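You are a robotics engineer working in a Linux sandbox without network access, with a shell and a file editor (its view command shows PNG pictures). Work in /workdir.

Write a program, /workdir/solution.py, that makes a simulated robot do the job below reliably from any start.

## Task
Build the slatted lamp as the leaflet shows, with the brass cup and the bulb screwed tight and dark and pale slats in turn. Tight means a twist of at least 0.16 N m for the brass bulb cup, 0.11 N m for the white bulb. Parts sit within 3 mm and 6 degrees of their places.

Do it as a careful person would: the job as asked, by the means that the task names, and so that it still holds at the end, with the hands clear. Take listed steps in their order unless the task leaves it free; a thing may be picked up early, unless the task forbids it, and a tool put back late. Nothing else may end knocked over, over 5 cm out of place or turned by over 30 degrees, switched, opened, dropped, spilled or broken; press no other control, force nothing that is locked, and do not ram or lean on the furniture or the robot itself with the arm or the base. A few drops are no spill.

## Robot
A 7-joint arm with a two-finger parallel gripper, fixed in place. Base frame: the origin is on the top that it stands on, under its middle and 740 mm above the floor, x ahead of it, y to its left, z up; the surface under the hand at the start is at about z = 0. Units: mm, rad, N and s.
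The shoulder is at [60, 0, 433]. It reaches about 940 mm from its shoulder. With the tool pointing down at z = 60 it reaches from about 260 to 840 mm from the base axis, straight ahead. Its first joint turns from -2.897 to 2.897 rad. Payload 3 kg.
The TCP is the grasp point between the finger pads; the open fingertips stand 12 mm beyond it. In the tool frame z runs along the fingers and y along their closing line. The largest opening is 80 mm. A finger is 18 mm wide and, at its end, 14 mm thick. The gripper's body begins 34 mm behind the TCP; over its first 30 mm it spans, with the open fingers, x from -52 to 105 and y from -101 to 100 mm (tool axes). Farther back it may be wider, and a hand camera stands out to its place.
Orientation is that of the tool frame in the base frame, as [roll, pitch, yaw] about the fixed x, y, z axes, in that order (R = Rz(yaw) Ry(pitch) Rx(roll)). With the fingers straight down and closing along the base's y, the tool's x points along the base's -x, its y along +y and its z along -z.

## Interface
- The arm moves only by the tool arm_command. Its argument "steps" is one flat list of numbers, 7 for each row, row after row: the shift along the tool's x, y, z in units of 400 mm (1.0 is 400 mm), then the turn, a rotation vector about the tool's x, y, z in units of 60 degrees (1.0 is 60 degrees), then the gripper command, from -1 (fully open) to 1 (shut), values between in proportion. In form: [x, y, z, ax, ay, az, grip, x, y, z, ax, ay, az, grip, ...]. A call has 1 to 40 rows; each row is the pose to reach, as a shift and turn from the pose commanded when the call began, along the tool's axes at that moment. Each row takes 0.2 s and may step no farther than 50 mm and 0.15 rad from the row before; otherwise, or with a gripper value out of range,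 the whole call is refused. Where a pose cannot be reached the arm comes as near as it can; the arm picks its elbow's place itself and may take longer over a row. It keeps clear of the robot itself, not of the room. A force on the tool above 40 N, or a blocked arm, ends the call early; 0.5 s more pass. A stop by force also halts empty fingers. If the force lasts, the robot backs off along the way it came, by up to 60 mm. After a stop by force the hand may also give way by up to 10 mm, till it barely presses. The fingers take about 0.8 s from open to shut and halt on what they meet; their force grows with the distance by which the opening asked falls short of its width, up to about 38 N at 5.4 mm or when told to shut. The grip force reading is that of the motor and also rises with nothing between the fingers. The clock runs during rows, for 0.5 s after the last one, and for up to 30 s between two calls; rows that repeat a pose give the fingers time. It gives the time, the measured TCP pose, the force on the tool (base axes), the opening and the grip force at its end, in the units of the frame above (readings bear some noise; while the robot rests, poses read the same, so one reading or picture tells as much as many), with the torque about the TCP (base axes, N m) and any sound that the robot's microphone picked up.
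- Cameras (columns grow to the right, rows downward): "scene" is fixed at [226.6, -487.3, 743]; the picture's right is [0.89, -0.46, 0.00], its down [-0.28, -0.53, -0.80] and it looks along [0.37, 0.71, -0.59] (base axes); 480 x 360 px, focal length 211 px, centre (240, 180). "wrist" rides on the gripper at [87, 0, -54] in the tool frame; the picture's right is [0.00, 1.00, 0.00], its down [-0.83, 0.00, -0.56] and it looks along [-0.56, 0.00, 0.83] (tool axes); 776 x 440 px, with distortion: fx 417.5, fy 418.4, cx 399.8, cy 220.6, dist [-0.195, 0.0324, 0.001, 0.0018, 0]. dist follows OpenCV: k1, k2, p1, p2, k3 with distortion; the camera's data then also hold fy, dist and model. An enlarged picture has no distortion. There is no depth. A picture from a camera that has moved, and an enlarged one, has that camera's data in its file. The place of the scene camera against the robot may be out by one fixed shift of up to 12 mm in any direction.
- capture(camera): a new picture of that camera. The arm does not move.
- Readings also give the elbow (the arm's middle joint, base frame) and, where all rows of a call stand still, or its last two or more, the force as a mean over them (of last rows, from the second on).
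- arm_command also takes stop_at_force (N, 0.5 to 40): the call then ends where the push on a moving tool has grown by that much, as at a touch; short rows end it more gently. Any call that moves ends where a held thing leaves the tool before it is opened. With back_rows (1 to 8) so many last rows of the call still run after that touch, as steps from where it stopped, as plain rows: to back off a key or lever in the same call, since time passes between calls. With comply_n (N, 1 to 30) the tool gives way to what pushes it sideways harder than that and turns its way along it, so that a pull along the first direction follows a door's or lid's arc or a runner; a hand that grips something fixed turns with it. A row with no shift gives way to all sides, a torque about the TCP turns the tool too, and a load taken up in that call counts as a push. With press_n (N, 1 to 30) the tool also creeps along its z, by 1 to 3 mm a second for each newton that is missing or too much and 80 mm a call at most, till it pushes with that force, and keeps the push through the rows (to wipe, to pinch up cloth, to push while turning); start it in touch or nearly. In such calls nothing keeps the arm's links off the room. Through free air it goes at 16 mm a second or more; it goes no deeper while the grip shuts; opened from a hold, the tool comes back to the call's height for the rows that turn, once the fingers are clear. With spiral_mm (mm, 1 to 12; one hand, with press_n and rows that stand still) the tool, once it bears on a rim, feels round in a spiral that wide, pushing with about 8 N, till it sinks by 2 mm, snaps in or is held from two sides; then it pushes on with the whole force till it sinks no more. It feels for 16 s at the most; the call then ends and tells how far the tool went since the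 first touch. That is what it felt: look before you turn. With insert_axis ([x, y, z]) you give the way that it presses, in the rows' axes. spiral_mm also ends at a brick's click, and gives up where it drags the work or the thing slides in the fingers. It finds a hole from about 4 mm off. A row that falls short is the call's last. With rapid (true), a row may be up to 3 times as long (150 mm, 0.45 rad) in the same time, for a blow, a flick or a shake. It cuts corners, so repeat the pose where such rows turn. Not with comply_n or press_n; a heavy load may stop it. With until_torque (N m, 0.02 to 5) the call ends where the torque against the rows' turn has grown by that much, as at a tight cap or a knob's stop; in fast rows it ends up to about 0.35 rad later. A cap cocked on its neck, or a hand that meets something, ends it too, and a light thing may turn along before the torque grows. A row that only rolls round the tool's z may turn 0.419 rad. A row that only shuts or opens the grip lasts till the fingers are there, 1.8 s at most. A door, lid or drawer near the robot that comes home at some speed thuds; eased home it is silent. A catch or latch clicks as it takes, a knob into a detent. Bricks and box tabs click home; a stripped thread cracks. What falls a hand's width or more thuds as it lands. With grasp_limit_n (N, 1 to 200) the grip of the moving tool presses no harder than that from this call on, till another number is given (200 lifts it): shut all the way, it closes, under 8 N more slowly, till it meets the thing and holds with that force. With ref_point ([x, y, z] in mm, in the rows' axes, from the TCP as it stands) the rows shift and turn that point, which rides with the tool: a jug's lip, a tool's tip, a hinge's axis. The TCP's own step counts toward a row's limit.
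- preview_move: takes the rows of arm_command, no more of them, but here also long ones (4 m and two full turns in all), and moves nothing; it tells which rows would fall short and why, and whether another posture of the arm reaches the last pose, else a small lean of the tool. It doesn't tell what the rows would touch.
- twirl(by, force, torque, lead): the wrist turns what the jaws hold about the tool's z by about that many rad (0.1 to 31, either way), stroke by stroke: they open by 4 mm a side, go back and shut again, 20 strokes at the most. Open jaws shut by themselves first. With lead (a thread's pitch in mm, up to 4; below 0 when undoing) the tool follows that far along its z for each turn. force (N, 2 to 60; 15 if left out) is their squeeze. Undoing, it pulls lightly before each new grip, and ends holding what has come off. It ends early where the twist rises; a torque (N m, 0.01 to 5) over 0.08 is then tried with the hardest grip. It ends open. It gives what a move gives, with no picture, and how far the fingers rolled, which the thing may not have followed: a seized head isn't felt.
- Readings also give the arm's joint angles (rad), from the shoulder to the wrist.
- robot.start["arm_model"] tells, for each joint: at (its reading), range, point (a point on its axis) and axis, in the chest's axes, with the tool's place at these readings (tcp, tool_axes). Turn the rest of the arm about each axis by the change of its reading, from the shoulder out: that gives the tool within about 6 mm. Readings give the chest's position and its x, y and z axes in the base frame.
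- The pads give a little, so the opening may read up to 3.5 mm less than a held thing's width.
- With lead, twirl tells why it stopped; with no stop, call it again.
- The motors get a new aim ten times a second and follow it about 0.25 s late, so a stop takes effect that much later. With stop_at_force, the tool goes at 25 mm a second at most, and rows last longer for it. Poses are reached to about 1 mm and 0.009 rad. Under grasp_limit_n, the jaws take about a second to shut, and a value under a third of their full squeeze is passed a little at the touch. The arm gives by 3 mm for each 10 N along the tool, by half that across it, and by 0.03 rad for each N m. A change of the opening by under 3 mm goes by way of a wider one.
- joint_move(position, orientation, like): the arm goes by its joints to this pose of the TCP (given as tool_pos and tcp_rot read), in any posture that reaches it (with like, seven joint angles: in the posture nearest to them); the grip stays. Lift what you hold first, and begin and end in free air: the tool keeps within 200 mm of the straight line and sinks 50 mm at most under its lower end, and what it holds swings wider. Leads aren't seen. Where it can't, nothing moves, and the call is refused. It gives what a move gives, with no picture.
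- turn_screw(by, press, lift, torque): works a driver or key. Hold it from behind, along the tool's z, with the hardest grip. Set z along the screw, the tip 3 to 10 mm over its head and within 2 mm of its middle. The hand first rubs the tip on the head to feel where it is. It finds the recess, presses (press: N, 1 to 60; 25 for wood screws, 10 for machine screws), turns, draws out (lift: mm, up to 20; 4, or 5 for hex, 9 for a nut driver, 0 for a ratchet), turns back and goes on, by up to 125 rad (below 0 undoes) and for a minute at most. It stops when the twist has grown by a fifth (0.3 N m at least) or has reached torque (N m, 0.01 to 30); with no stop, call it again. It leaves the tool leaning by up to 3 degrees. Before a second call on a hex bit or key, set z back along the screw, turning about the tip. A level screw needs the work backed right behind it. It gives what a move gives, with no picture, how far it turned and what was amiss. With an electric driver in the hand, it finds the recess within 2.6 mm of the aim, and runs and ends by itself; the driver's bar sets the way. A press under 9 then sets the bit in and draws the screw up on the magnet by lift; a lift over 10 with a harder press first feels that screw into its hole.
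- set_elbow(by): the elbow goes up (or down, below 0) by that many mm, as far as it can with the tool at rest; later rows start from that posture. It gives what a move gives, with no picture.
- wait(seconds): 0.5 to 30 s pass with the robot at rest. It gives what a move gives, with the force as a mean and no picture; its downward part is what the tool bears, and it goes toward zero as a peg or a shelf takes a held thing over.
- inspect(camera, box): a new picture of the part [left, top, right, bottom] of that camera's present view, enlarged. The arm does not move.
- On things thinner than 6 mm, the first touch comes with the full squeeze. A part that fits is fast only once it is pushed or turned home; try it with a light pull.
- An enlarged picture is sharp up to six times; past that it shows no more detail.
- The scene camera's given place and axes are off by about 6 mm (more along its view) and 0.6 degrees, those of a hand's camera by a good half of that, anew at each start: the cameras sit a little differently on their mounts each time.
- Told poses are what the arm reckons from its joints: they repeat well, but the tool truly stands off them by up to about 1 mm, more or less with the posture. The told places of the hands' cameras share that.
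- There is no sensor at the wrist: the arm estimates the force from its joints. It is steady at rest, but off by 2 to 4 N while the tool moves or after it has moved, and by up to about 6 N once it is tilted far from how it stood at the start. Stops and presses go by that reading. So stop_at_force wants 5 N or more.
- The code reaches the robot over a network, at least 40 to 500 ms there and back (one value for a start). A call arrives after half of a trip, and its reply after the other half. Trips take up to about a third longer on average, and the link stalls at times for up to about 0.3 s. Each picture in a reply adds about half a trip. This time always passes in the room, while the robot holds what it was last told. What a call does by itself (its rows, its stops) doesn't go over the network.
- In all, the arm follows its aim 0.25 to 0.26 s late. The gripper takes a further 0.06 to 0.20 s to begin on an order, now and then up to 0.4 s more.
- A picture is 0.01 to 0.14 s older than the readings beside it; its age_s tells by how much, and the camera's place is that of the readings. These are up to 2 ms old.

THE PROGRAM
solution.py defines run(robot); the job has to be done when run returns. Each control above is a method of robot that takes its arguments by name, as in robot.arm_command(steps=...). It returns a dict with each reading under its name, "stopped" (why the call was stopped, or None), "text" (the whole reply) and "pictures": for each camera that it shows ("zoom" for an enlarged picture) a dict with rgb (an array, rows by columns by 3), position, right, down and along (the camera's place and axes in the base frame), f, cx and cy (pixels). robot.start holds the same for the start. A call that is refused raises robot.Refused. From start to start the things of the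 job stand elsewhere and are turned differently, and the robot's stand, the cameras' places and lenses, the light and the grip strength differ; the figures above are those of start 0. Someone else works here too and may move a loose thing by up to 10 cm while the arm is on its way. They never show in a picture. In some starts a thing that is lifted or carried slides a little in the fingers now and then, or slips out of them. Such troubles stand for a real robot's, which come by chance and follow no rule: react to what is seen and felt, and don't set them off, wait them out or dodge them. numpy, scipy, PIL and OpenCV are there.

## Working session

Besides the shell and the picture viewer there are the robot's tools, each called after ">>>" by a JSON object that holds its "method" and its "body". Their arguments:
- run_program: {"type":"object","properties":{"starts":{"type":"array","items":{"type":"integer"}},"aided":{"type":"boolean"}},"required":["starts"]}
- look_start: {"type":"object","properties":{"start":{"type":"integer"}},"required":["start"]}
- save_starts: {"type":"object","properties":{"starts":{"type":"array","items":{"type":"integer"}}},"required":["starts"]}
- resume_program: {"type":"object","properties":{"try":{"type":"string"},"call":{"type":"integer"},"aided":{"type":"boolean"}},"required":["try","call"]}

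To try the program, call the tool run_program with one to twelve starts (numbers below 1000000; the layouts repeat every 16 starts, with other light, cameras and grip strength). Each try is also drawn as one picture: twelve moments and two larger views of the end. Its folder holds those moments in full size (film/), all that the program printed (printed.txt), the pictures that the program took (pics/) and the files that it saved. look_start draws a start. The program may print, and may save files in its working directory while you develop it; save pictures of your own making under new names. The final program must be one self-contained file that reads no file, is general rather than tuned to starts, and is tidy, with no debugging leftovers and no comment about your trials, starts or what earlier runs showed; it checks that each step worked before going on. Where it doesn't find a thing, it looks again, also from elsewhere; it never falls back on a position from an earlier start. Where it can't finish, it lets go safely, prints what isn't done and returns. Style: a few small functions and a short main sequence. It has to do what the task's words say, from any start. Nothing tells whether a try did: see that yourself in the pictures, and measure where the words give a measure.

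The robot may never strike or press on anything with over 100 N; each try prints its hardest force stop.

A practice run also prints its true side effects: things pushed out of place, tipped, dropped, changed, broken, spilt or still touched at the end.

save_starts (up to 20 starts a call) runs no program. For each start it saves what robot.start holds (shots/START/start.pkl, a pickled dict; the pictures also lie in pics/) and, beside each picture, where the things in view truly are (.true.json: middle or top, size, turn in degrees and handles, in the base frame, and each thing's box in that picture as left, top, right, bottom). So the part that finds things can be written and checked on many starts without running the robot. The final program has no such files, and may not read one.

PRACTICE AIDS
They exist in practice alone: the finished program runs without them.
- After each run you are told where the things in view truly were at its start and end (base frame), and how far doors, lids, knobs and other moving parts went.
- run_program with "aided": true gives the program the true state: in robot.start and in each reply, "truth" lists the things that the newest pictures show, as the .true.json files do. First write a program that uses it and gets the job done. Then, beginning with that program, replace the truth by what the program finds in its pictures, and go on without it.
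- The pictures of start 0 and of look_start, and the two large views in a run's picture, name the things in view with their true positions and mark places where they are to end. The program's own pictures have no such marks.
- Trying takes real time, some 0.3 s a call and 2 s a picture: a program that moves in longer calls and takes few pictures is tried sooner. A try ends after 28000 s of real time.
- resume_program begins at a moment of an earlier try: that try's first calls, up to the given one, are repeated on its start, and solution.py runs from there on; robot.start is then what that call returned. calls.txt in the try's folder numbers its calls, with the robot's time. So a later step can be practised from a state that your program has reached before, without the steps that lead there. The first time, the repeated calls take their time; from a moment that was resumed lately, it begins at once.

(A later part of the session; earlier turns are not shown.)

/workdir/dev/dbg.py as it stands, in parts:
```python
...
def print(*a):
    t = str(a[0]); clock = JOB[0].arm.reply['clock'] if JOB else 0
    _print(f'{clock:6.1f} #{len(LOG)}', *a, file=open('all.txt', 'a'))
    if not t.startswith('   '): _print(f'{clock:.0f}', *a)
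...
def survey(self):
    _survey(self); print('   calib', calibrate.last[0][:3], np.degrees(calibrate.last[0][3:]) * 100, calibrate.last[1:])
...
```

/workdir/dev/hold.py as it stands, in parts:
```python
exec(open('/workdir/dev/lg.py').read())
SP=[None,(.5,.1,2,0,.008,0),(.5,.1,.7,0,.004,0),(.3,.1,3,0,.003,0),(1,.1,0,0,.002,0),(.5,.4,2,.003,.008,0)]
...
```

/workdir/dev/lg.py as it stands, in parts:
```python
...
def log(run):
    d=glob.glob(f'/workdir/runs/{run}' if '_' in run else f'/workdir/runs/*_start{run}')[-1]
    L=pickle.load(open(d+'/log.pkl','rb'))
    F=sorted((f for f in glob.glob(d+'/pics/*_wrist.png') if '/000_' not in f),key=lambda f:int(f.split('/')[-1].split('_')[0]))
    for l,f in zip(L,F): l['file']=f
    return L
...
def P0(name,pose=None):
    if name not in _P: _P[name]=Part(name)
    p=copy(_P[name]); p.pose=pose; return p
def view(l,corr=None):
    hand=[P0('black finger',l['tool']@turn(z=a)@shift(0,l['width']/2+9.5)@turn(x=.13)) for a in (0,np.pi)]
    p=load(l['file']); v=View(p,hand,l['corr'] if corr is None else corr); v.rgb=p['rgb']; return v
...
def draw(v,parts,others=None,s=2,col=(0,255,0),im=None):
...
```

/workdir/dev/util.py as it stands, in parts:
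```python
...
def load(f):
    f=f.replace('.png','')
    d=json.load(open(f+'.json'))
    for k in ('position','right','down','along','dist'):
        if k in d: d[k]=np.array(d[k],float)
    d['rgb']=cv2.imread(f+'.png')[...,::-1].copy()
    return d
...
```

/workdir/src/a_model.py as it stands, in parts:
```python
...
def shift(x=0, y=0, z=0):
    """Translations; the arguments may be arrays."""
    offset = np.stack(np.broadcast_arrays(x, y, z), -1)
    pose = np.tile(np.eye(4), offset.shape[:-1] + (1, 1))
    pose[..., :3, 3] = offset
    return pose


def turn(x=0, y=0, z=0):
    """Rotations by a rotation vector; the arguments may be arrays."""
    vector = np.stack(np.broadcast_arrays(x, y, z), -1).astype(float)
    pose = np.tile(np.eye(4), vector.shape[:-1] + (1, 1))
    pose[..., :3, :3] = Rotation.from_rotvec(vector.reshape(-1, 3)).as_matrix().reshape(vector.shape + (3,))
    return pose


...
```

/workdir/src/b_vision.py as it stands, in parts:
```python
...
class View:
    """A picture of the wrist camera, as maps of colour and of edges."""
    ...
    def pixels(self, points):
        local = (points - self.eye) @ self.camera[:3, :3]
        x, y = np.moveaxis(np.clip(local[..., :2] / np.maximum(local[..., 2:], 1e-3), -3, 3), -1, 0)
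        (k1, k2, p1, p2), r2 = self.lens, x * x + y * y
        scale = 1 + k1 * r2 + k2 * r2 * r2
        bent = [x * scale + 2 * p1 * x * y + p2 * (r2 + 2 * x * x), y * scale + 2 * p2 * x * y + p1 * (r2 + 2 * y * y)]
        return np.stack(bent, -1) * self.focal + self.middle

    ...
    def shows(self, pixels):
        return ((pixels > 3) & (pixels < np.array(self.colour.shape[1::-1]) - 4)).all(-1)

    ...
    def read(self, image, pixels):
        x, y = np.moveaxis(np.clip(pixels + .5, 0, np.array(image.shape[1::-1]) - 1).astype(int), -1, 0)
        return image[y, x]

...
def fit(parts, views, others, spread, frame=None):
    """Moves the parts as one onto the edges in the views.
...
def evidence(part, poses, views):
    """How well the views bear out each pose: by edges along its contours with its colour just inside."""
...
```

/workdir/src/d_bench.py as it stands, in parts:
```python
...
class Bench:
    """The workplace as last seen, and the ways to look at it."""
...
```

```bash
cd /workdir && cat src/e_job.py; cat dev/dbg.py dev/lg.py dev/build.sh dev/ed.py
```

```text
# ---------------------------------------------------------------- the job

LEANS = np.radians(np.arange(-64, 65, 8))
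ROUND = turn(z=np.arange(24) * np.pi / 12)
HOVER = 45


def lean_costs(tools):
    """The cost of leaning each tool as it does; infinite if it leans too far, or sideways."""
    return np.where((tilt(tools) < 1.15) & (np.abs(tools[..., 2, 1]) < .1), 3 * tilt(tools), np.inf)


def grasps(part):
    """Tool poses that hold part, the poses to come from, the widths held and the costs."""
    sides = ROUND if part.round else ROUND[::6]
    slopes = np.abs((part.pose @ sides)[:, 2, 1])
    side, lean, hold = grid(np.flatnonzero(slopes < max(.1 if part.round else .3, slopes.min() + .01)), LEANS, part.holds)
    across = (side % 2 == 1) & (not part.round)
    frames = levelled(part.pose @ shift(z=hold) @ sides[side])
    outline = part.edges[:, 0]
    floors = {h: apply(part.pose, outline[np.abs(outline[:, 2] - h) < 12.5])[:, 2].min() + 2 for h in part.holds}
    rise = np.maximum([floors[h] for h in hold] + 12 * np.cos(lean) + 9 * np.abs(np.sin(lean)) - frames[:, 2, 3], 0)
    tools = frames @ shift(z=rise) @ turn(y=lean) @ DOWN
    hovers = shift(z=HOVER) @ tools if part.kind in ('slat', 'foot') else tools @ shift(z=-HOVER)
    costs = 8 * np.abs(lean) + 3 * across + np.abs(hold - part.holds[0]) / 5
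    return tools, hovers, np.where(across, 30, part.width), costs


class Job(Bench):
    """The steps of the work."""

    # ---- where a part can be held, and where it can go

    def reach_costs(self, tools, hovers, openings, touched, absent=()):
        """The cost of each short move from a hover to a tool pose, where the fingers may touch those parts."""
        spared = [solid for part in touched for solid in part.solids()]
        costs = np.zeros(len(tools))
        for opening in set(openings):
            some = openings == opening
            both = self.arm.costs(np.concatenate([tools[some], hovers[some]]), opening, self.solids(*touched, *absent), spared)
            costs[some] = both.reshape(2, -1).mean(0)
        return costs

    def place_costs(self, part, goals, rise, holds, widths):
        """For each hold (row) and goal (column), the cost of putting part there."""
        tools = goals @ inv(holds)[:, None]
        costs = lean_costs(tools)
        some = np.isfinite(costs)
        core = [other for other in self.lamp() if other.round and part is not self.foot]
        costs[some] += self.reach_costs(tools[some], shift(z=rise) @ tools[some], (widths + 8)[some.nonzero()[0]],
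                                        core, [part, *self.riders(part)])
        return costs

    def options(self, part, goals, rise):
        """The grasps (cost, tool, hover, width) with which part can be put at one of the goals, best first."""
        tools, hovers, widths, costs = grasps(part)
        holds = inv(tools) @ part.pose
        costs = costs + lean_costs(goals @ inv(holds)[:, None]).min(1, initial=np.inf)
        some = np.isfinite(costs)
        costs[some] += self.reach_costs(tools[some], hovers[some], widths[some] + 10, [part])
        best = np.argsort(costs)[:min(16, np.isfinite(costs).sum())]
        costs = costs[best] + self.place_costs(part, goals, rise, holds[best], widths[best]).min(1, initial=np.inf)
        return [(cost, tools[i], hovers[i], widths[i]) for cost, i in sorted(zip(costs, best)) if np.isfinite(cost)]

    def base(self, part):
        """What part goes onto."""
        return {'slat': self.hub, 'bulb': self.cup}.get(part.kind, self.foot)

    def seats(self, part):
        """The poses at which part is let go on the lamp, and how far above them it comes in."""
        base = self.base(part)
        if part.kind == 'slat':
            return self.vacant(base.pose @ HUB_SLOTS[int(part.colour == 'maple')::2]), 20
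        height = max(SEATS[part.kind] + THREADS.get(part.kind, [0])[0], 160 - part.holds[0])
        return shift(*base.pose[:2, 3], height) @ ROUND, self.lamp_top() + 12 - height

    def vacant(self, slots):
        """Both ways round for each slot that has no slat in it or lying over it."""
        solids = [solid for slat in self.slats if slat is not self.arm.held for solid in slat.solids()]
        slots = slots[distance(apply(slots, shift(*grid([-12, 0, 12], 0, [18, 40, 100]))[:, :3, 3]), solids).min(1) > 3]
        return np.concatenate([slots, slots @ turn(z=np.pi)])

    def clearings(self, part):
        """Free places on the mat, as poses; the roomy ones near to part come first."""
        spots = (self.rack.pose @ shift(*grid(np.arange(*MAT[:, 0], 20), np.arange(*MAT[:, 1], 20))))[:, :3, 3]
        solids = self.solids(part, *self.riders(part))
        room = np.minimum(distance(spots + 10 * UP, solids), distance(spots + 80 * UP, ROBOT_SOLIDS) - 80)
        costs = np.maximum(170 - room, 0) + norm(spots - part.centre, axis=1) / 4
        fine = (room > 90) & self.on_mat(spots, 100) & (np.abs(norm(spots - [60, 0, 0], axis=1) - 520) < 160)
        return shift(*spots[fine][np.argsort(costs[fine])].T)

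    def resting_places(self, part):
        """Sets of poses to put part down at: upright ones that lead to the lamp, then lying ones."""
        clearings = self.clearings(part)[:40:8, None]
        places = clearings @ ROUND if part.round else self.vacant(self.rack.pose @ RACK_SLOTS).reshape(2, -1, 4, 4).swapaxes(0, 1)
        pose, costs = part.pose, np.full(len(places), np.inf)
        for index, place in enumerate(places):
            part.pose = place[0]
            costs[index] = min((option[0] for option in self.options(part, *self.seats(part))), default=np.inf)
        part.pose = pose
        yield places[costs < costs.min(initial=np.inf) + 5].reshape(-1, 4, 4)
        lying = turn(y=np.pi / 2) @ ROUND[::6] @ shift(*-part.middle)
        lying = shift(z=-apply(lying, part.points)[..., 2].min(1)) @ lying
        yield ((clearings[:2] @ ROUND[::2])[:, :, None] @ lying).reshape(-1, 4, 4)

    def lamp_fits(self, site):
        """Whether the hand has room all round a lamp at site, and can get at every slat beside it."""
        around = np.concatenate([site @ shift(z=z) @ ROUND[::3] @ DOWN for z in (210, 260, 400)])
        fine = np.isfinite(self.arm.costs(around, 50, self.solids(*self.lamp()))).reshape(3, -1)
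        if fine.sum(1).min() < 7 or not 335 < norm(site[:2, 3] - [60, 0]) < 720:
            return False
        solids = [(site, (0, 0, 0), (0, 0, 280), 62), *self.solids(*self.parts)]
        for slat in self.slats:
            tools, hovers, _, costs = grasps(slat)
            costs = self.arm.costs(np.concatenate([tools[costs < 6], hovers[costs < 6]]), 40, solids)
            if not np.isfinite(costs.reshape(2, -1).sum(0)).any():
                return False
        return True

    # ---- picking and placing

    def grasp(self, part, goals, rise):
        """Grips part in a way that suits one of the goals; returns the pose it came from, or None if there is no way."""
        arm = self.arm
        for _, tool, hover, width in self.options(part, goals, rise):
            arm.grip(width + 10)
            if arm.travel(hover, self.solids(), lowest=hover[2, 3] + 40, then=[tool, hover, *climb(hover, 240)]):
                break
        else:
            return None
        hold = inv(tool) @ part.pose
        self.look_at(part)
        tool, hover = part.pose @ inv(hold), part.pose @ inv(hold) @ inv(tool) @ hover
        arm.move(hover)
        if not arm.move(tool, stop_at_force=10):
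            arm.move(hover)
            raise astray(part, 'or something else met the fingers too early')
        if not -4 < arm.grip(0) - width < 2:
            print('   width', arm.reply['width'], width)  # DEV
            arm.grip(width + 10)
            arm.move(hover)
            raise astray(part, 'is not between the fingers')
        error = inv(arm.tool) @ tool
        arm.hold = arm.first_hold = shift(error[0, 3], 0, error[2, 3]) @ turn(y=rotvec(error)[1]) @ hold
        arm.held, arm.held_width = part, arm.reply['width']
        return hover

    def pick(self, part, goals, rise):
        hover = self.grasp(part, goals, rise)
        if hover is not None:
            self.arm.move(shift(z=8) @ self.arm.tool, hover)
        return hover is not None

    def bring(self, goals, rise, lowest=0):
        """Carries the held part to a pose that far above the handiest goal; returns that goal's index."""
        arm = self.arm
        costs = self.place_costs(arm.held, goals, rise, arm.hold[None], np.array([arm.held_width]))[0]
        tools = goals @ inv(arm.hold)
        for index in np.flatnonzero(np.isfinite(costs)):
            costs[index] += .4 * abs(to_polar(tools[index])[5] - to_polar(arm.tool)[5])
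        for index in np.argsort(costs)[:min(6, np.isfinite(costs).sum())]:
            above = shift(z=rise) @ tools[index]
            if arm.travel(above, self.solids(), lowest + tools[index, 2, 3] - goals[index, 2, 3], [tools[index]]):
                return index
        raise Mishap(f'there is no way to bring the {arm.held.name} to its place')

    def align(self, goal):
        """Moves the held part to goal, and trims the error that the first move leaves."""
        arm = self.arm
        for _ in range(3):
            arm.move(goal @ inv(arm.hold))
            if norm((arm.held.pose - goal)[:2, 3]) < .5:
                break

    def lower(self, goal):
        """Lowers the held part to goal, feeling for the hole if it lands on the rim, which is 10 mm higher or more."""
        arm = self.arm
        for attempt in range(3):
            arm.move(shift(z=goal[2, 3] - 2 - arm.held.pose[2, 3]) @ arm.tool, stop_at_force=10)
            print('   lower', attempt, round(arm.held.pose[2, 3] - goal[2, 3], 1), arm.reply['wrist_force'])  # DEV
            if arm.held.pose[2, 3] > goal[2, 3] + 5:
                self.look_in_hand(self.view())
            if arm.held.pose[2, 3] < goal[2, 3] + 5:
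                return
            if attempt == 1:
                arm.command(arm.tool[None], press_n=12, spiral_mm=4, insert_axis=(-arm.tool[2, :3]).tolist())
        arm.move(shift(z=25) @ arm.tool)
        raise Mishap(f'the {arm.held.name} does not go in')

    def release(self):
        """Lets go and lifts the hand off."""
        arm = self.arm
        arm.held = None
        arm.grip(arm.held_width + 9)
        arm.move(shift(z=HOVER) @ arm.tool)

    def put_down(self, places):
        part, place = self.arm.held, places[self.bring(places, 25)]
        self.look_in_hand(self.view())
        self.align(shift(z=18) @ place)
        self.lower(place)
        self.release()
        part.pose = place

    # ---- the steps

    def make_room(self):
        """Moves the foot if the lamp can't be built where it stands: low and in one go, as it is heavy for the grip."""
        arm, foot = self.arm, self.foot
        for site in [] if self.lamp_fits(foot.pose) else self.clearings(foot)[:600:3]:
            path = np.linspace(foot.pose, site, int(norm((site - foot.pose)[:2, 3]) / 25) + 2)
            if distance(path[:, :3, 3] + 10 * UP, self.solids(*self.lamp())).min() > 73 and self.lamp_fits(site):
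                if self.grasp(foot, site[None], 20) is not None:
                    tools = path @ inv(arm.hold)
                    arm.move(*shift(z=np.linspace(10, 20, len(path))) @ tools, tools[-1])
                    self.release()
                    self.set_lamp()
                return

    def fetch(self, parts):
        """Takes the handiest of the parts so that it can go on the lamp, or else moves one to a better place."""
        best = [min((option[0] for option in self.options(part, *self.seats(part))), default=np.inf) for part in parts]
        if any(self.pick(parts[i], *self.seats(parts[i])) for i in np.argsort(best) if np.isfinite(best[i])):
            return
        for ways in zip(*map(self.resting_places, parts)):
            for part, places in zip(parts, ways):
                if self.pick(part, places, 25):
                    return self.put_down(places)
        raise astray(parts[0], 'is out of reach')

    def insert(self):
        """Puts the held part on the lamp and lets go."""
        arm, part, top = self.arm, self.arm.held, self.lamp_top() + 12
        goals, rise = self.seats(part)
        index = self.bring(goals, max(rise, top - goals[0, 2, 3]), top)
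        goal = goals[index]
        try:
            for look in range(5):
                view = self.view()
                moved = self.look_at_lamp(view, self.base(part), *(slat for slat in self.slats if slat.mounted))
                self.look_in_hand(view)
                goal = min(self.seats(part)[0], key=lambda seat: norm(seat - goal))
                self.align(shift(z=rise - 4) @ goal)
                if look and moved < 1:
                    break
            self.lower(goal)
        except Mishap:
            if arm.held:   # what slips out right over its seat may well fall home, and is looked for there first
                raise
        part.lost, part.pose = False, shift(z=SEATS[part.kind] - goal[2, 3]) @ goal
        self.mount(part)
        self.release()

    def screw(self, part, length, pitch, torque):
        """Turns part home with the tool upright on its axis."""
        arm, height = self.arm, min(max(self.height_on_lamp(part), 0), length)
        grip = from_polar(*to_polar(part.pose @ DOWN)[:2], SEATS[part.kind] + height + part.holds[0], roll=.6)
        arm.grip(part.width + 10)
        if not (arm.travel(shift(z=HOVER) @ grip, self.solids()) and arm.move(grip, stop_at_force=10)):
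            raise Mishap(f'the fingers did not get to the {part.name}')
        for _ in range(3):
            arm.reply = self.robot.twirl(by=25, force=20, torque=torque, lead=pitch)
            arm.opening = arm.reply['width']
            print('   twirl', arm.reply['stopped'], arm.reply.get('fingers rolled'), arm.reply.get('heard'), arm.reply['tool_pos'])  # DEV
            if 'twist' in (arm.reply['stopped'] or ''):
                arm.move(shift(z=HOVER) @ arm.tool)
                return
        raise Mishap(f'the {part.name} does not come tight')

    def secure(self, part):
        """Screws part tight if it has a thread, and makes sure that it sits in its place."""
        if part.kind in THREADS:
            self.screw(part, *THREADS[part.kind])
        height = self.height_on_lamp(part)
        if height > 3:
            if part.kind == 'slat':   # it is taken out and put in afresh
                part.mounted, part.pose = False, shift(z=height) @ part.pose
            raise Mishap(f'the {part.name} stands too high')
        part.done = True

    def step(self):
        """Does the next thing that the lamp needs."""
        todo = [part for part in self.parts if not part.done]
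        lost, fresh = [part for part in self.parts if part.lost], [part for part in todo if part.mounted]
        if lost:
            self.find(lost[0])
        elif self.arm.held:
            self.insert()
        elif fresh:
            self.secure(fresh[0])
        else:
            if not self.hub.mounted:
                self.make_room()
            self.fetch([part for part in todo if part.name == todo[0].name])

    def build(self):
        """Works through the leaflet's steps; gives up after twenty moves in a row that complete no step."""
        arm, idle, upset = self.arm, 0, False
        while not all(part.done for part in self.parts) and idle < 20:
            count = sum(part.done for part in self.parts)
            try:
                if upset:
                    arm.move(*climb(arm.tool, min(arm.tool[2, 3] + 60, 330)))
                self.step()
                upset = False
            except (Mishap, self.robot.Refused) as mishap:
                print(mishap)
                upset = True
            idle = 0 if sum(part.done for part in self.parts) > count else idle + 1

    def leave(self):
        """Sets down what is still in the hand, and takes the hand away."""
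        arm = self.arm
        try:
            if arm.held:
                self.put_down(next(self.resting_places(arm.held)))
        except Mishap:
            arm.held = None
            arm.move(shift(z=-arm.tool[2, 3]) @ arm.tool, stop_at_force=6)
            self.release()
        arm.move(*climb(arm.tool, 380))


def run(robot):
    job = Job(robot)
    try:
        job.survey()
        job.build()
    except (Mishap, robot.Refused) as trouble:
        print(trouble)
    job.leave()
    missing = [part.name for part in job.parts if not part.done]
    print('Not in place: ' + ', '.join(missing) if missing else 'The lamp is built.')


# ======== development log
import pickle, traceback
np.set_printoptions(precision=1, suppress=True, linewidth=200)
LOG, JOB = [], []
_print = print
def print(*a):
    t = str(a[0]); clock = JOB[0].arm.reply['clock'] if JOB else 0
    _print(f'{clock:6.1f} #{len(LOG)}', *a, file=open('all.txt', 'a'))
    if not t.startswith('   '): _print(f'{clock:.0f}', *a)
_init = Bench.__init__
def init(self, robot):
    _init(self, robot); JOB.append(self); cap = robot.capture
    class Proxy:
        def __getattr__(s, k): return getattr(robot, k)
        def capture(s, **k):
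            r = cap(**k); arm = self.arm
            LOG.append(dict(clock=arm.reply['clock'], tool=arm.tool, held=arm.held and self.parts.index(arm.held), hold=arm.hold, width=arm.reply['width'], truth=r.get('truth'), corr=self.correction,
                            by=[f.name for f in traceback.extract_stack()[-6:-2]], things=[(p.name, p.mounted, p.pose) for p in [*self.parts, self.rack, self.block, self.leaflet]]))
            if len(LOG) % 10 == 0: pickle.dump(LOG, open('log.pkl', 'wb'))
            return r
    self.robot = Proxy()
Bench.__init__ = init
_command = Arm.command
def command(self, poses, **o):
    try: _command(self, poses, **o)
    finally:
        r = self.reply
        if r['stopped'] or r.get('heard') or 'out of reach' in r['text']:
            print(('   ' if o or not r['stopped'] else '') + 'stop', str(r['stopped']).replace('the force on the tool changed by as much as was asked', 'touch')[:70], r.get('heard'), 'out of reach' in r['text'], r['tool_pos'], 'tilt', round(np.degrees(tilt(self.tool))), r['wrist_force'], r['joint angles'] if not o else '')
Arm.command = command
_pick = Job.grasp
def pick(self, part, goals, rise):
    ok = _pick(self, part, goals, rise)
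    print('   pick', part.name, ok is not None, 'reach', round(to_polar(self.arm.tool)[1]), 'tilt', round(np.degrees(tilt(self.arm.tool))), 'w', self.arm.reply['width'], self.arm.reply['grip_force'], 'q', np.array(self.arm.reply['joint angles'])); return ok
Job.grasp = pick
_survey = Bench.survey
def survey(self):
    _survey(self); print('   calib', calibrate.last[0][:3], np.degrees(calibrate.last[0][3:]) * 100, calibrate.last[1:])
Bench.survey = survey
_run = run
def run(robot):
    try: _run(robot)
    except Exception: print(traceback.format_exc()[-700:])
    pickle.dump(LOG, open('log.pkl', 'wb'))
import sys,pickle,glob,re,time; sys.path.insert(0,'/workdir/dev')
from util import load
_src=''.join(open(f'/workdir/src/{f}').read() for f in ('a_model.py','b_vision.py','c_arm.py','d_bench.py','e_job.py'))
exec(compile(_src,'sol','exec'))
np.set_printoptions(precision=2,suppress=True,linewidth=200)
def log(run):
    d=glob.glob(f'/workdir/runs/{run}' if '_' in run else f'/workdir/runs/*_start{run}')[-1]
    L=pickle.load(open(d+'/log.pkl','rb'))
    F=sorted((f for f in glob.glob(d+'/pics/*_wrist.png') if '/000_' not in f),key=lambda f:int(f.split('/')[-1].split('_')[0]))
    for l,f in zip(L,F): l['file']=f
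    return L
_P={}
def P0(name,pose=None):
    if name not in _P: _P[name]=Part(name)
    p=copy(_P[name]); p.pose=pose; return p
def view(l,corr=None):
    hand=[P0('black finger',l['tool']@turn(z=a)@shift(0,l['width']/2+9.5)@turn(x=.13)) for a in (0,np.pi)]
    p=load(l['file']); v=View(p,hand,l['corr'] if corr is None else corr); v.rgb=p['rgb']; return v
def scene(l):
    out=[]
    for n,m,P in l['things']:
        p=P0(n,P); p.mounted=m; out.append(p)
    return out
def draw(v,parts,others=None,s=2,col=(0,255,0),im=None):
    parts=[p for p in parts if p.pose is not None]
    if im is None: im=cv2.resize(v.rgb[...,::-1],None,fx=s,fy=s,interpolation=cv2.INTER_CUBIC)
    for p in parts:
        o,c=contours(p.edges,apply(inv(p.pose),v.eye[None])[0]); b=p.edges[o|c]; P=apply(p.pose,b[:,0]); k=v.shows(v.pixels(P))
        for q in [p,*v.hand,*(others if others is not None else parts)]:
            if q.pose is not None: k[k]=~q.hides(P[k],v.eye,-.5 if q is p else .7)
        for u in (v.pixels(P[k])+.5)*s-.5: cv2.circle(im,tuple(np.rint(u*4).astype(int).tolist()),3,col,-1,cv2.LINE_AA,2)
    return im
cd /workdir; F="src/a_model.py src/b_vision.py src/c_arm.py src/d_bench.py src/e_job.py"
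if [ "$1" = final ]; then cat $F | sed -E 's/^( *).*# DEV:(.*)$/\1\2/; /# DEV$/d' > solution.py; else cat $F dev/dbg.py "$@" > solution.py; fi
python3 -m py_compile solution.py && wc -l solution.py; rm -rf __pycache__
def sub(f,a,b,n=1):
    s=open('/workdir/src/'+f).read(); assert s.count(a)>=1,(f,a); open('/workdir/src/'+f,'w').write(s.replace(a,b) if n==0 else s.replace(a,b,n))
def between(f,a,b,new):
    s=open('/workdir/src/'+f).read(); i=s.index(a); j=s.index(b,i+1) if b else len(s); open('/workdir/src/'+f,'w').write(s[:i]+new+s[j:])
```

```bash
cd /workdir && cp -r src /tmp/src_031 && ls runs/031_start201 runs/031_start223 && ls runs/031_start201/pics | head -50 && cat runs/031_start201/all.txt | cut -c1-200 && cat runs/031_start223/all.txt | cut -c1-200; tail -5 runs/031_start223/calls.txt | cut -c1-200; cat runs/031_start223/printed.txt | tail; free -m; cat dev/util.py
```

```text
runs/031_start201:
all.txt
calls.txt
film
film.png
log.pkl
pics
printed.txt
solution.py

runs/031_start223:
all.txt
calls.txt
film
film.png
log.pkl
pics
printed.txt
solution.py
000_scene.json
000_scene.png
000_wrist.json
000_wrist.png
006_wrist.json
006_wrist.png
010_wrist.json
010_wrist.png
015_wrist.json
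015_wrist.png
019_wrist.json
019_wrist.png
023_wrist.json
023_wrist.png
029_wrist.json
029_wrist.png
034_wrist.json
034_wrist.png
037_wrist.json
037_wrist.png
041_wrist.json
041_wrist.png
047_wrist.json
047_wrist.png
052_wrist.json
052_wrist.png
055_wrist.json
055_wrist.png
059_wrist.json
059_wrist.png
064_wrist.json
064_wrist.png
071_wrist.json
071_wrist.png
074_wrist.json
074_wrist.png
078_wrist.json
078_wrist.png
083_wrist.json
083_wrist.png
  46.6 #9    locate oak foot 0.195 (array([494.1, 470.9,   0. ]), 0)
  46.6 #9    locate birch hub 0.046 (array([ -5.1, 282.8,   0. ]), 0)
  46.6 #9    locate wooden rack 0.128 (array([631.4, 339.1,   0. ]), 0)
  46.6 #9    darkness [ 0.9 -0.8 -0.8  0.9 -0.8  0.9  0.9 -0.8]
  46.6 #9    locate walnut cone 0.509 (array([389.6,  63.9,  -0. ]), 0)
  46.6 #9    locate maple ball 0.38 (array([121.1, 286.9,   0. ]), 0)
  46.6 #9    locate red disc 0.576 (array([499.3, 123. ,   0. ]), 0)
  46.6 #9    locate cherry spool 0.031 (array([158.8,  65.8,   0. ]), 0)
  46.6 #9    locate birch hub 0.046 (array([ -5.1, 282.8,   0. ]), 0)
  46.6 #9    locate brass cup 0.446 (array([347.5, 190.5,   0. ]), 0)
  46.6 #9    locate white bulb 0.263 (array([378. , 317.2,   0. ]), 0)
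  46.6 #9    locate white leaflet 0.18 (array([ 26.2, 459.9,   4.2]), 31)
  40.9 #9    locate oak foot 0.215 (array([ 419.3, -254.1,    0. ]), 0)
  40.9 #9    locate birch hub 0.243 (array([ 847.1, -182.9,    0. ]), 0)
  40.9 #9    locate wooden rack 0.112 (array([ 218.8, -289.4,   -0. ]), 0)
  40.9 #9    darkness [ 0.9 -0.8 -0.8  0.6 -0.8  0.8  0.8 -0.7]
  40.9 #9    locate walnut cone 0.414 (array([ 560.6, -290.5,    0. ]), 0)
  40.9 #9    locate maple ball 0.479 (array([344.4, -61. ,   0. ]), 0)
  40.9 #9    locate red disc 0.491 (array([ 824.6, -323.3,    0. ]), 0)
  40.9 #9    locate cherry spool 0.241 (array([ 562. , -394.1,   -0. ]), 0)
  40.9 #9    locate brass cup 0.336 (array([ 661.3, -208.2,   -0. ]), 0)
  40.9 #9    locate white bulb 0.151 (array([612.8, -28.5,   0. ]), 0)
  40.9 #9    locate white leaflet 0.294 (array([ 859.1, -408.9,    3.9]), 30)
44 86.9 s arm_command
45 87.1 s capture
46 88.0 s preview_move
47 91.1 s arm_command
48 91.2 s capture
               total        used        free      shared  buff/cache   available
Mem:            3984         348        3524          13         336        3636
Swap:              0           0           0
import json, numpy as np, cv2, glob, os, pickle
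np.set_printoptions(precision=2,suppress=True,linewidth=200)
def load(f):
    f=f.replace('.png','')
    d=json.load(open(f+'.json'))
    for k in ('position','right','down','along','dist'):
        if k in d: d[k]=np.array(d[k],float)
    d['rgb']=cv2.imread(f+'.png')[...,::-1].copy()
    return d
def proj(pic,P):
    d=np.asarray(P,float)-pic['position']
    z=d@pic['along']; x=d@pic['right']/z; y=d@pic['down']/z
    if 'dist' in pic:
        k1,k2,p1,p2,_=pic['dist']; r2=x*x+y*y; f=1+k1*r2+k2*r2*r2
        x,y=x*f+2*p1*x*y+p2*(r2+2*x*x), y*f+p1*(r2+2*y*y)+2*p2*x*y
    return np.stack([pic['cx']+pic['f']*x,pic['cy']+pic.get('fy',pic['f'])*y],-1)
def warp(pic,o,u,v,ur,vr,s):
    a,b=np.meshgrid(np.arange(ur[0],ur[1],1/s),np.arange(vr[1],vr[0],-1/s))
    P=np.array(o)+a[...,None]*np.array(u)+b[...,None]*np.array(v)
    uv=(proj(pic,P)-0.5).astype(np.float32)
    return cv2.remap(pic['rgb'],uv[...,0],uv[...,1],cv2.INTER_LINEAR)[...,::-1].copy()
def grid(im,ur,vr,s,st=5):
    ov=im.copy()
    for x in range(int(np.ceil(ur[0]/st))*st,int(ur[1])+1,st):
        cv2.line(ov,(int((x-ur[0])*s),0),(int((x-ur[0])*s),im.shape[0]),(255,255,0),1)
    for y in range(int(np.ceil(vr[0]/st))*st,int(vr[1])+1,st):
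        cv2.line(ov,(0,int((vr[1]-y)*s)),(im.shape[1],int((vr[1]-y)*s)),(255,255,0),1)
    im=cv2.addWeighted(im,.72,ov,.28,0)
    for x in range(int(np.ceil(ur[0]/st/2))*st*2,int(ur[1])+1,st*2): cv2.putText(im,str(x),(int((x-ur[0])*s)-6,im.shape[0]-4),0,.4,(0,255,255),1)
    for y in range(int(np.ceil(vr[0]/st/2))*st*2,int(vr[1])+1,st*2): cv2.putText(im,str(y),(2,int((vr[1]-y)*s)+4),0,.4,(0,255,255),1)
    return im
def side(f,c,ur,vr,s,st=5):
    p=load(f); d=np.array(c[:2])-p['position'][:2]; d/=np.linalg.norm(d)
    return grid(warp(p,[c[0],c[1],0],[d[1],-d[0],0],[0,0,1],ur,vr,s),ur,vr,s,st)
def truth(i):
    T={}
    for c in ['scene','wrist']:
        for t in json.load(open(f'/workdir/shots/{i}/pics/000_{c}.true.json'))['things']:
            T[(t['name'],tuple(t['centre']))]=t
    return list(T.values())
def bench(i):
    S=[t for t in truth(i) if 'slat' in t['name'].split()]
    c=np.mean([t['centre'] for t in S],0); c[2]=0; a=np.radians(S[0]['yaw'])
    return c,np.array([np.cos(a),np.sin(a),0]),np.array([-np.sin(a),np.cos(a),0])
```

```bash
cd /workdir && cat > dev/surv.py <<'EOF'
# offline replay of a survey from the pictures of a try: python3 dev/surv.py 201 [n views of the first sweep]
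exec(open('/workdir/dev/lg.py').read())
import resource, json, os
run=sys.argv[1]
d=glob.glob(f'/workdir/runs/{run}' if '_' in run else f'/workdir/runs/*_start{run}')[-1]
F=sorted((f for f in glob.glob(d+'/pics/*_wrist.png') if '/000_' not in f),key=lambda f:int(f.split('/')[-1].split('_')[0]))
CAM=None
def tool_of(p):
    R=np.transpose([p[k] for k in ('right','down','along')]); cam=shift(*p['position']); cam[:3,:3]=R
    m=shift(87,0,-54); m[:3,:3]=np.transpose([[0,1,0],[-.83,0,-.56],[-.56,0,.83]]); 
    u,s,vt=np.linalg.svd(m[:3,:3]); m[:3,:3]=u@vt
    return cam@inv(m)
def mk(f,corr):
    p=load(f); t=tool_of(p)
    hand=[P0('black finger',t@turn(z=a)@shift(0,49.5)@turn(x=.13)) for a in (0,np.pi)]
    return View(p,hand,corr)
def rss(tag): print(f'      [{tag}] cpu {time.process_time():.1f}s peak {resource.getrusage(0).ru_maxrss/1024:.0f} MB')
class R:
    start=pickle.load(open('/workdir/shots/0/start.pkl','rb'))
b=Bench(R); b.arm.get_ready=lambda:None
pos=[0]
def overview(swing):
    out=[]
    while pos[0]<len(F) and len(out)<9 and tool_of(load(F[pos[0]]))[2,3]>440: out.append(mk(F[pos[0]],b.correction)); pos[0]+=1
    rss(f'overview {len(out)}'); return out
def look_round(*a):
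    out=[mk(f,b.correction) for f in F[pos[0]:pos[0]+4]]; rss('round'); return out
b.overview,b.look_round=overview,look_round
_c=calibrate
def calibrate(*a):
    r=_c(*a); rss('calibrate'); print(_c.last if hasattr(_c,'last') else calibrate.last); return r
_l=Bench.locate
def locate(self,part,*a,**k):
    r=_l(self,part,*a,**k)
    if len(sys.argv)>2: rss(part.name)
    return r
Bench.locate=locate
rss('begin')
try: b.survey()
except Exception as e: print(repr(e))
rss('end')
EOF
(python3 dev/surv.py 223 v > /tmp/s223.txt 2>&1 &  timeout 500 python3 dev/surv.py 201 v > /tmp/s201.txt 2>&1; wait); cat /tmp/s223.txt /tmp/s201.txt | cut -c1-160
```

```text
      [begin] cpu 0.6s peak 84 MB
      [overview 9] cpu 1.4s peak 195 MB
      [calibrate] cpu 11.7s peak 308 MB
(array([ 1.43,  1.93,  3.12, -0.01, -0.  , -0.  ]), 34, np.float64(0.34395032492067046))
   locate oak foot 0.212 (array([ 419.25, -254.14,   -0.  ]), 0)
      [oak foot] cpu 15.2s peak 338 MB
   locate birch hub 0.243 (array([ 847.1, -182.9,    0. ]), 0)
      [birch hub] cpu 25.7s peak 373 MB
   locate wooden rack 0.113 (array([ 218.85, -289.43,    0.  ]), 0)
      [wooden rack] cpu 45.1s peak 373 MB
   darkness [ 0.86 -0.77 -0.82  0.58 -0.82  0.85  0.81 -0.72]
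   locate walnut cone 0.425 (array([ 560.62, -290.5 ,    0.  ]), 0)
      [walnut cone] cpu 47.2s peak 373 MB
   locate maple ball 0.478 (array([344.37, -60.96,   0.  ]), 0)
      [maple ball] cpu 49.2s peak 373 MB
   locate red disc 0.488 (array([ 824.62, -323.31,    0.  ]), 0)
      [red disc] cpu 51.7s peak 373 MB
   locate cherry spool 0.246 (array([ 562.04, -394.13,    0.  ]), 0)
      [cherry spool] cpu 54.1s peak 373 MB
   locate brass cup 0.336 (array([ 661.37, -208.18,   -0.  ]), 0)
      [brass cup] cpu 57.1s peak 373 MB
   locate white bulb 0.151 (array([612.81, -28.47,   0.  ]), 0)
      [white bulb] cpu 60.0s peak 373 MB
   locate white leaflet 0.294 (array([ 859.01, -408.81,    4.02]), 30)
      [white leaflet] cpu 68.7s peak 373 MB
      [round] cpu 69.0s peak 380 MB
      [calibrate] cpu 83.5s peak 380 MB
(array([ 1.69,  2.08,  3.03, -0.01, -0.  , -0.  ]), 74, np.float64(0.5615348326187979))
      [end] cpu 88.4s peak 600 MB
      [begin] cpu 0.6s peak 84 MB
      [overview 9] cpu 1.5s peak 195 MB
      [calibrate] cpu 11.7s peak 308 MB
(array([-2.73,  1.05,  3.81,  0.  , -0.  ,  0.01]), 27, np.float64(0.4829759364713748))
   locate oak foot 0.194 (array([494.09, 470.86,  -0.  ]), 0)
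      [oak foot] cpu 15.2s peak 333 MB
   locate birch hub 0.045 (array([ -5.05, 282.77,   0.  ]), 0)
      [birch hub] cpu 22.4s peak 365 MB
   locate wooden rack 0.131 (array([631.36, 339.06,  -0.  ]), 0)
      [wooden rack] cpu 40.2s peak 373 MB
   darkness [ 0.89 -0.8  -0.82  0.91 -0.82  0.91  0.89 -0.76]
   locate walnut cone 0.511 (array([389.62,  63.91,   0.  ]), 0)
      [walnut cone] cpu 42.6s peak 373 MB
   locate maple ball 0.379 (array([121.11, 286.93,   0.  ]), 0)
      [maple ball] cpu 44.5s peak 373 MB
   locate red disc 0.576 (array([499.27, 123.03,   0.  ]), 0)
      [red disc] cpu 47.1s peak 373 MB
   locate cherry spool 0.031 (array([158.83,  65.85,  -0.  ]), 0)
      [cherry spool] cpu 49.5s peak 373 MB
   locate birch hub 0.045 (array([ -5.05, 282.77,   0.  ]), 0)
      [birch hub] cpu 54.9s peak 386 MB
   locate brass cup 0.446 (array([347.45, 190.52,   0.  ]), 0)
      [brass cup] cpu 57.2s peak 386 MB
   locate white bulb 0.264 (array([377.99, 317.23,   0.  ]), 0)
      [white bulb] cpu 59.0s peak 386 MB
   locate white leaflet 0.177 (array([ 26.23, 459.91,   4.15]), 31)
      [white leaflet] cpu 65.3s peak 386 MB
      [overview 9] cpu 66.2s peak 420 MB
      [calibrate] cpu 84.0s peak 523 MB
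(array([-2.95,  0.79,  4.09,  0.  , -0.  ,  0.01]), 56, np.float64(0.5839647676281792))
   locate birch hub 0.154 (array([ -5.38, 282.88,  -0.  ]), 0)
      [birch hub] cpu 94.7s peak 605 MB
   locate cherry spool 0.034 (array([158.79,  66.06,   0.  ]), 0)
      [cherry spool] cpu 100.5s peak 605 MB
      [overview 0] cpu 100.5s peak 605 MB
      [calibrate] cpu 115.1s peak 605 MB
(array([-2.95,  0.78,  4.09,  0.  , -0.  ,  0.01]), 56, np.float64(0.5915298240012659))
   locate cherry spool 0.034 (array([158.77,  66.06,   0.  ]), 0)
      [cherry spool] cpu 120.9s peak 605 MB
Mishap('the cherry spool is nowhere to be seen')
      [end] cpu 120.9s peak 605 MB
```

```bash
cd /workdir && cat > /tmp/t1.py <<'EOF'
exec(open('/workdir/dev/lg.py').read())
L=log('201'); print(len(L))
corr=shift(-2.9,.8,4.0)
sp=P0('cherry spool',shift(158.8,66)); hub=P0('birch hub',shift(-5.4,282.9))
ims=[]
for p in (sp,hub):
  row=[]
  for l in L[:9]:
    v=view(l,corr); u=v.pixels(p.centre)
    q=copy(p); m=fit([q],[v],[],(1,1,0,0,0,.05))[0]
    print(p.name,u,round(m,2),evidence(p,p.pose[None],[v]),v.eye)
    if v.shows(u):
        im=draw(v,[p],s=2); x,y=(u*2).astype(int); im=cv2.copyMakeBorder(im,150,150,150,150,0)
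        row.append(im[y:y+300,x:x+300])
  ims.append(np.hstack((row+[np.zeros((300,300,3),np.uint8)]*5)[:5]))
cv2.imwrite('/tmp/a.png',np.vstack(ims))
EOF
python3 /tmp/t1.py
```

```text
10
cherry spool [731.28  65.35] 0.12 [0.01] [ -32.61 -330.05  502.46]
cherry spool [680.98  86.72] 0.78 [0.2] [ 203.89 -313.14  501.05]
cherry spool [631.51  73.09] 0.86 [0.24] [ 371.93 -146.64  500.83]
cherry spool [605.19   9.77] 0.82 [0.18] [393.    88.11 500.67]
cherry spool [613.16 -58.5 ] 0 [0.] [258.7  281.92 501.73]
cherry spool [158.41  80.92] 0.07 [0.] [-29.27 326.02 501.82]
cherry spool [193.84  39.48] 0.6 [0.09] [169.56 321.37 501.17]
cherry spool [201.1  -28.36] 0 [0.] [350.75 175.42 500.65]
cherry spool [167.37 -86.37] 0 [0.] [394.63 -53.34 500.63]
birch hub [ 990.81 -153.01] 0 [0.] [ -32.61 -330.05  502.46]
birch hub [829.43  70.78] 0 [0.] [ 203.89 -313.14  501.05]
birch hub [740.53 172.22] 0.29 [0.07] [ 371.93 -146.64  500.83]
birch hub [626.79 196.93] 0.52 [0.16] [393.    88.11 500.67]
birch hub [510.21 146.53] 0.66 [0.15] [258.7  281.92 501.73]
birch hub [353.83 -25.44] 0.63 [0.06] [-29.27 326.02 501.82]
birch hub [ 307.28 -180.73] 0 [0.] [169.56 321.37 501.17]
birch hub [  63.84 -451.83] 0 [0.] [350.75 175.42 500.65]
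birch hub [-379.03 -625.64] 0 [0.] [394.63 -53.34 500.63]
```

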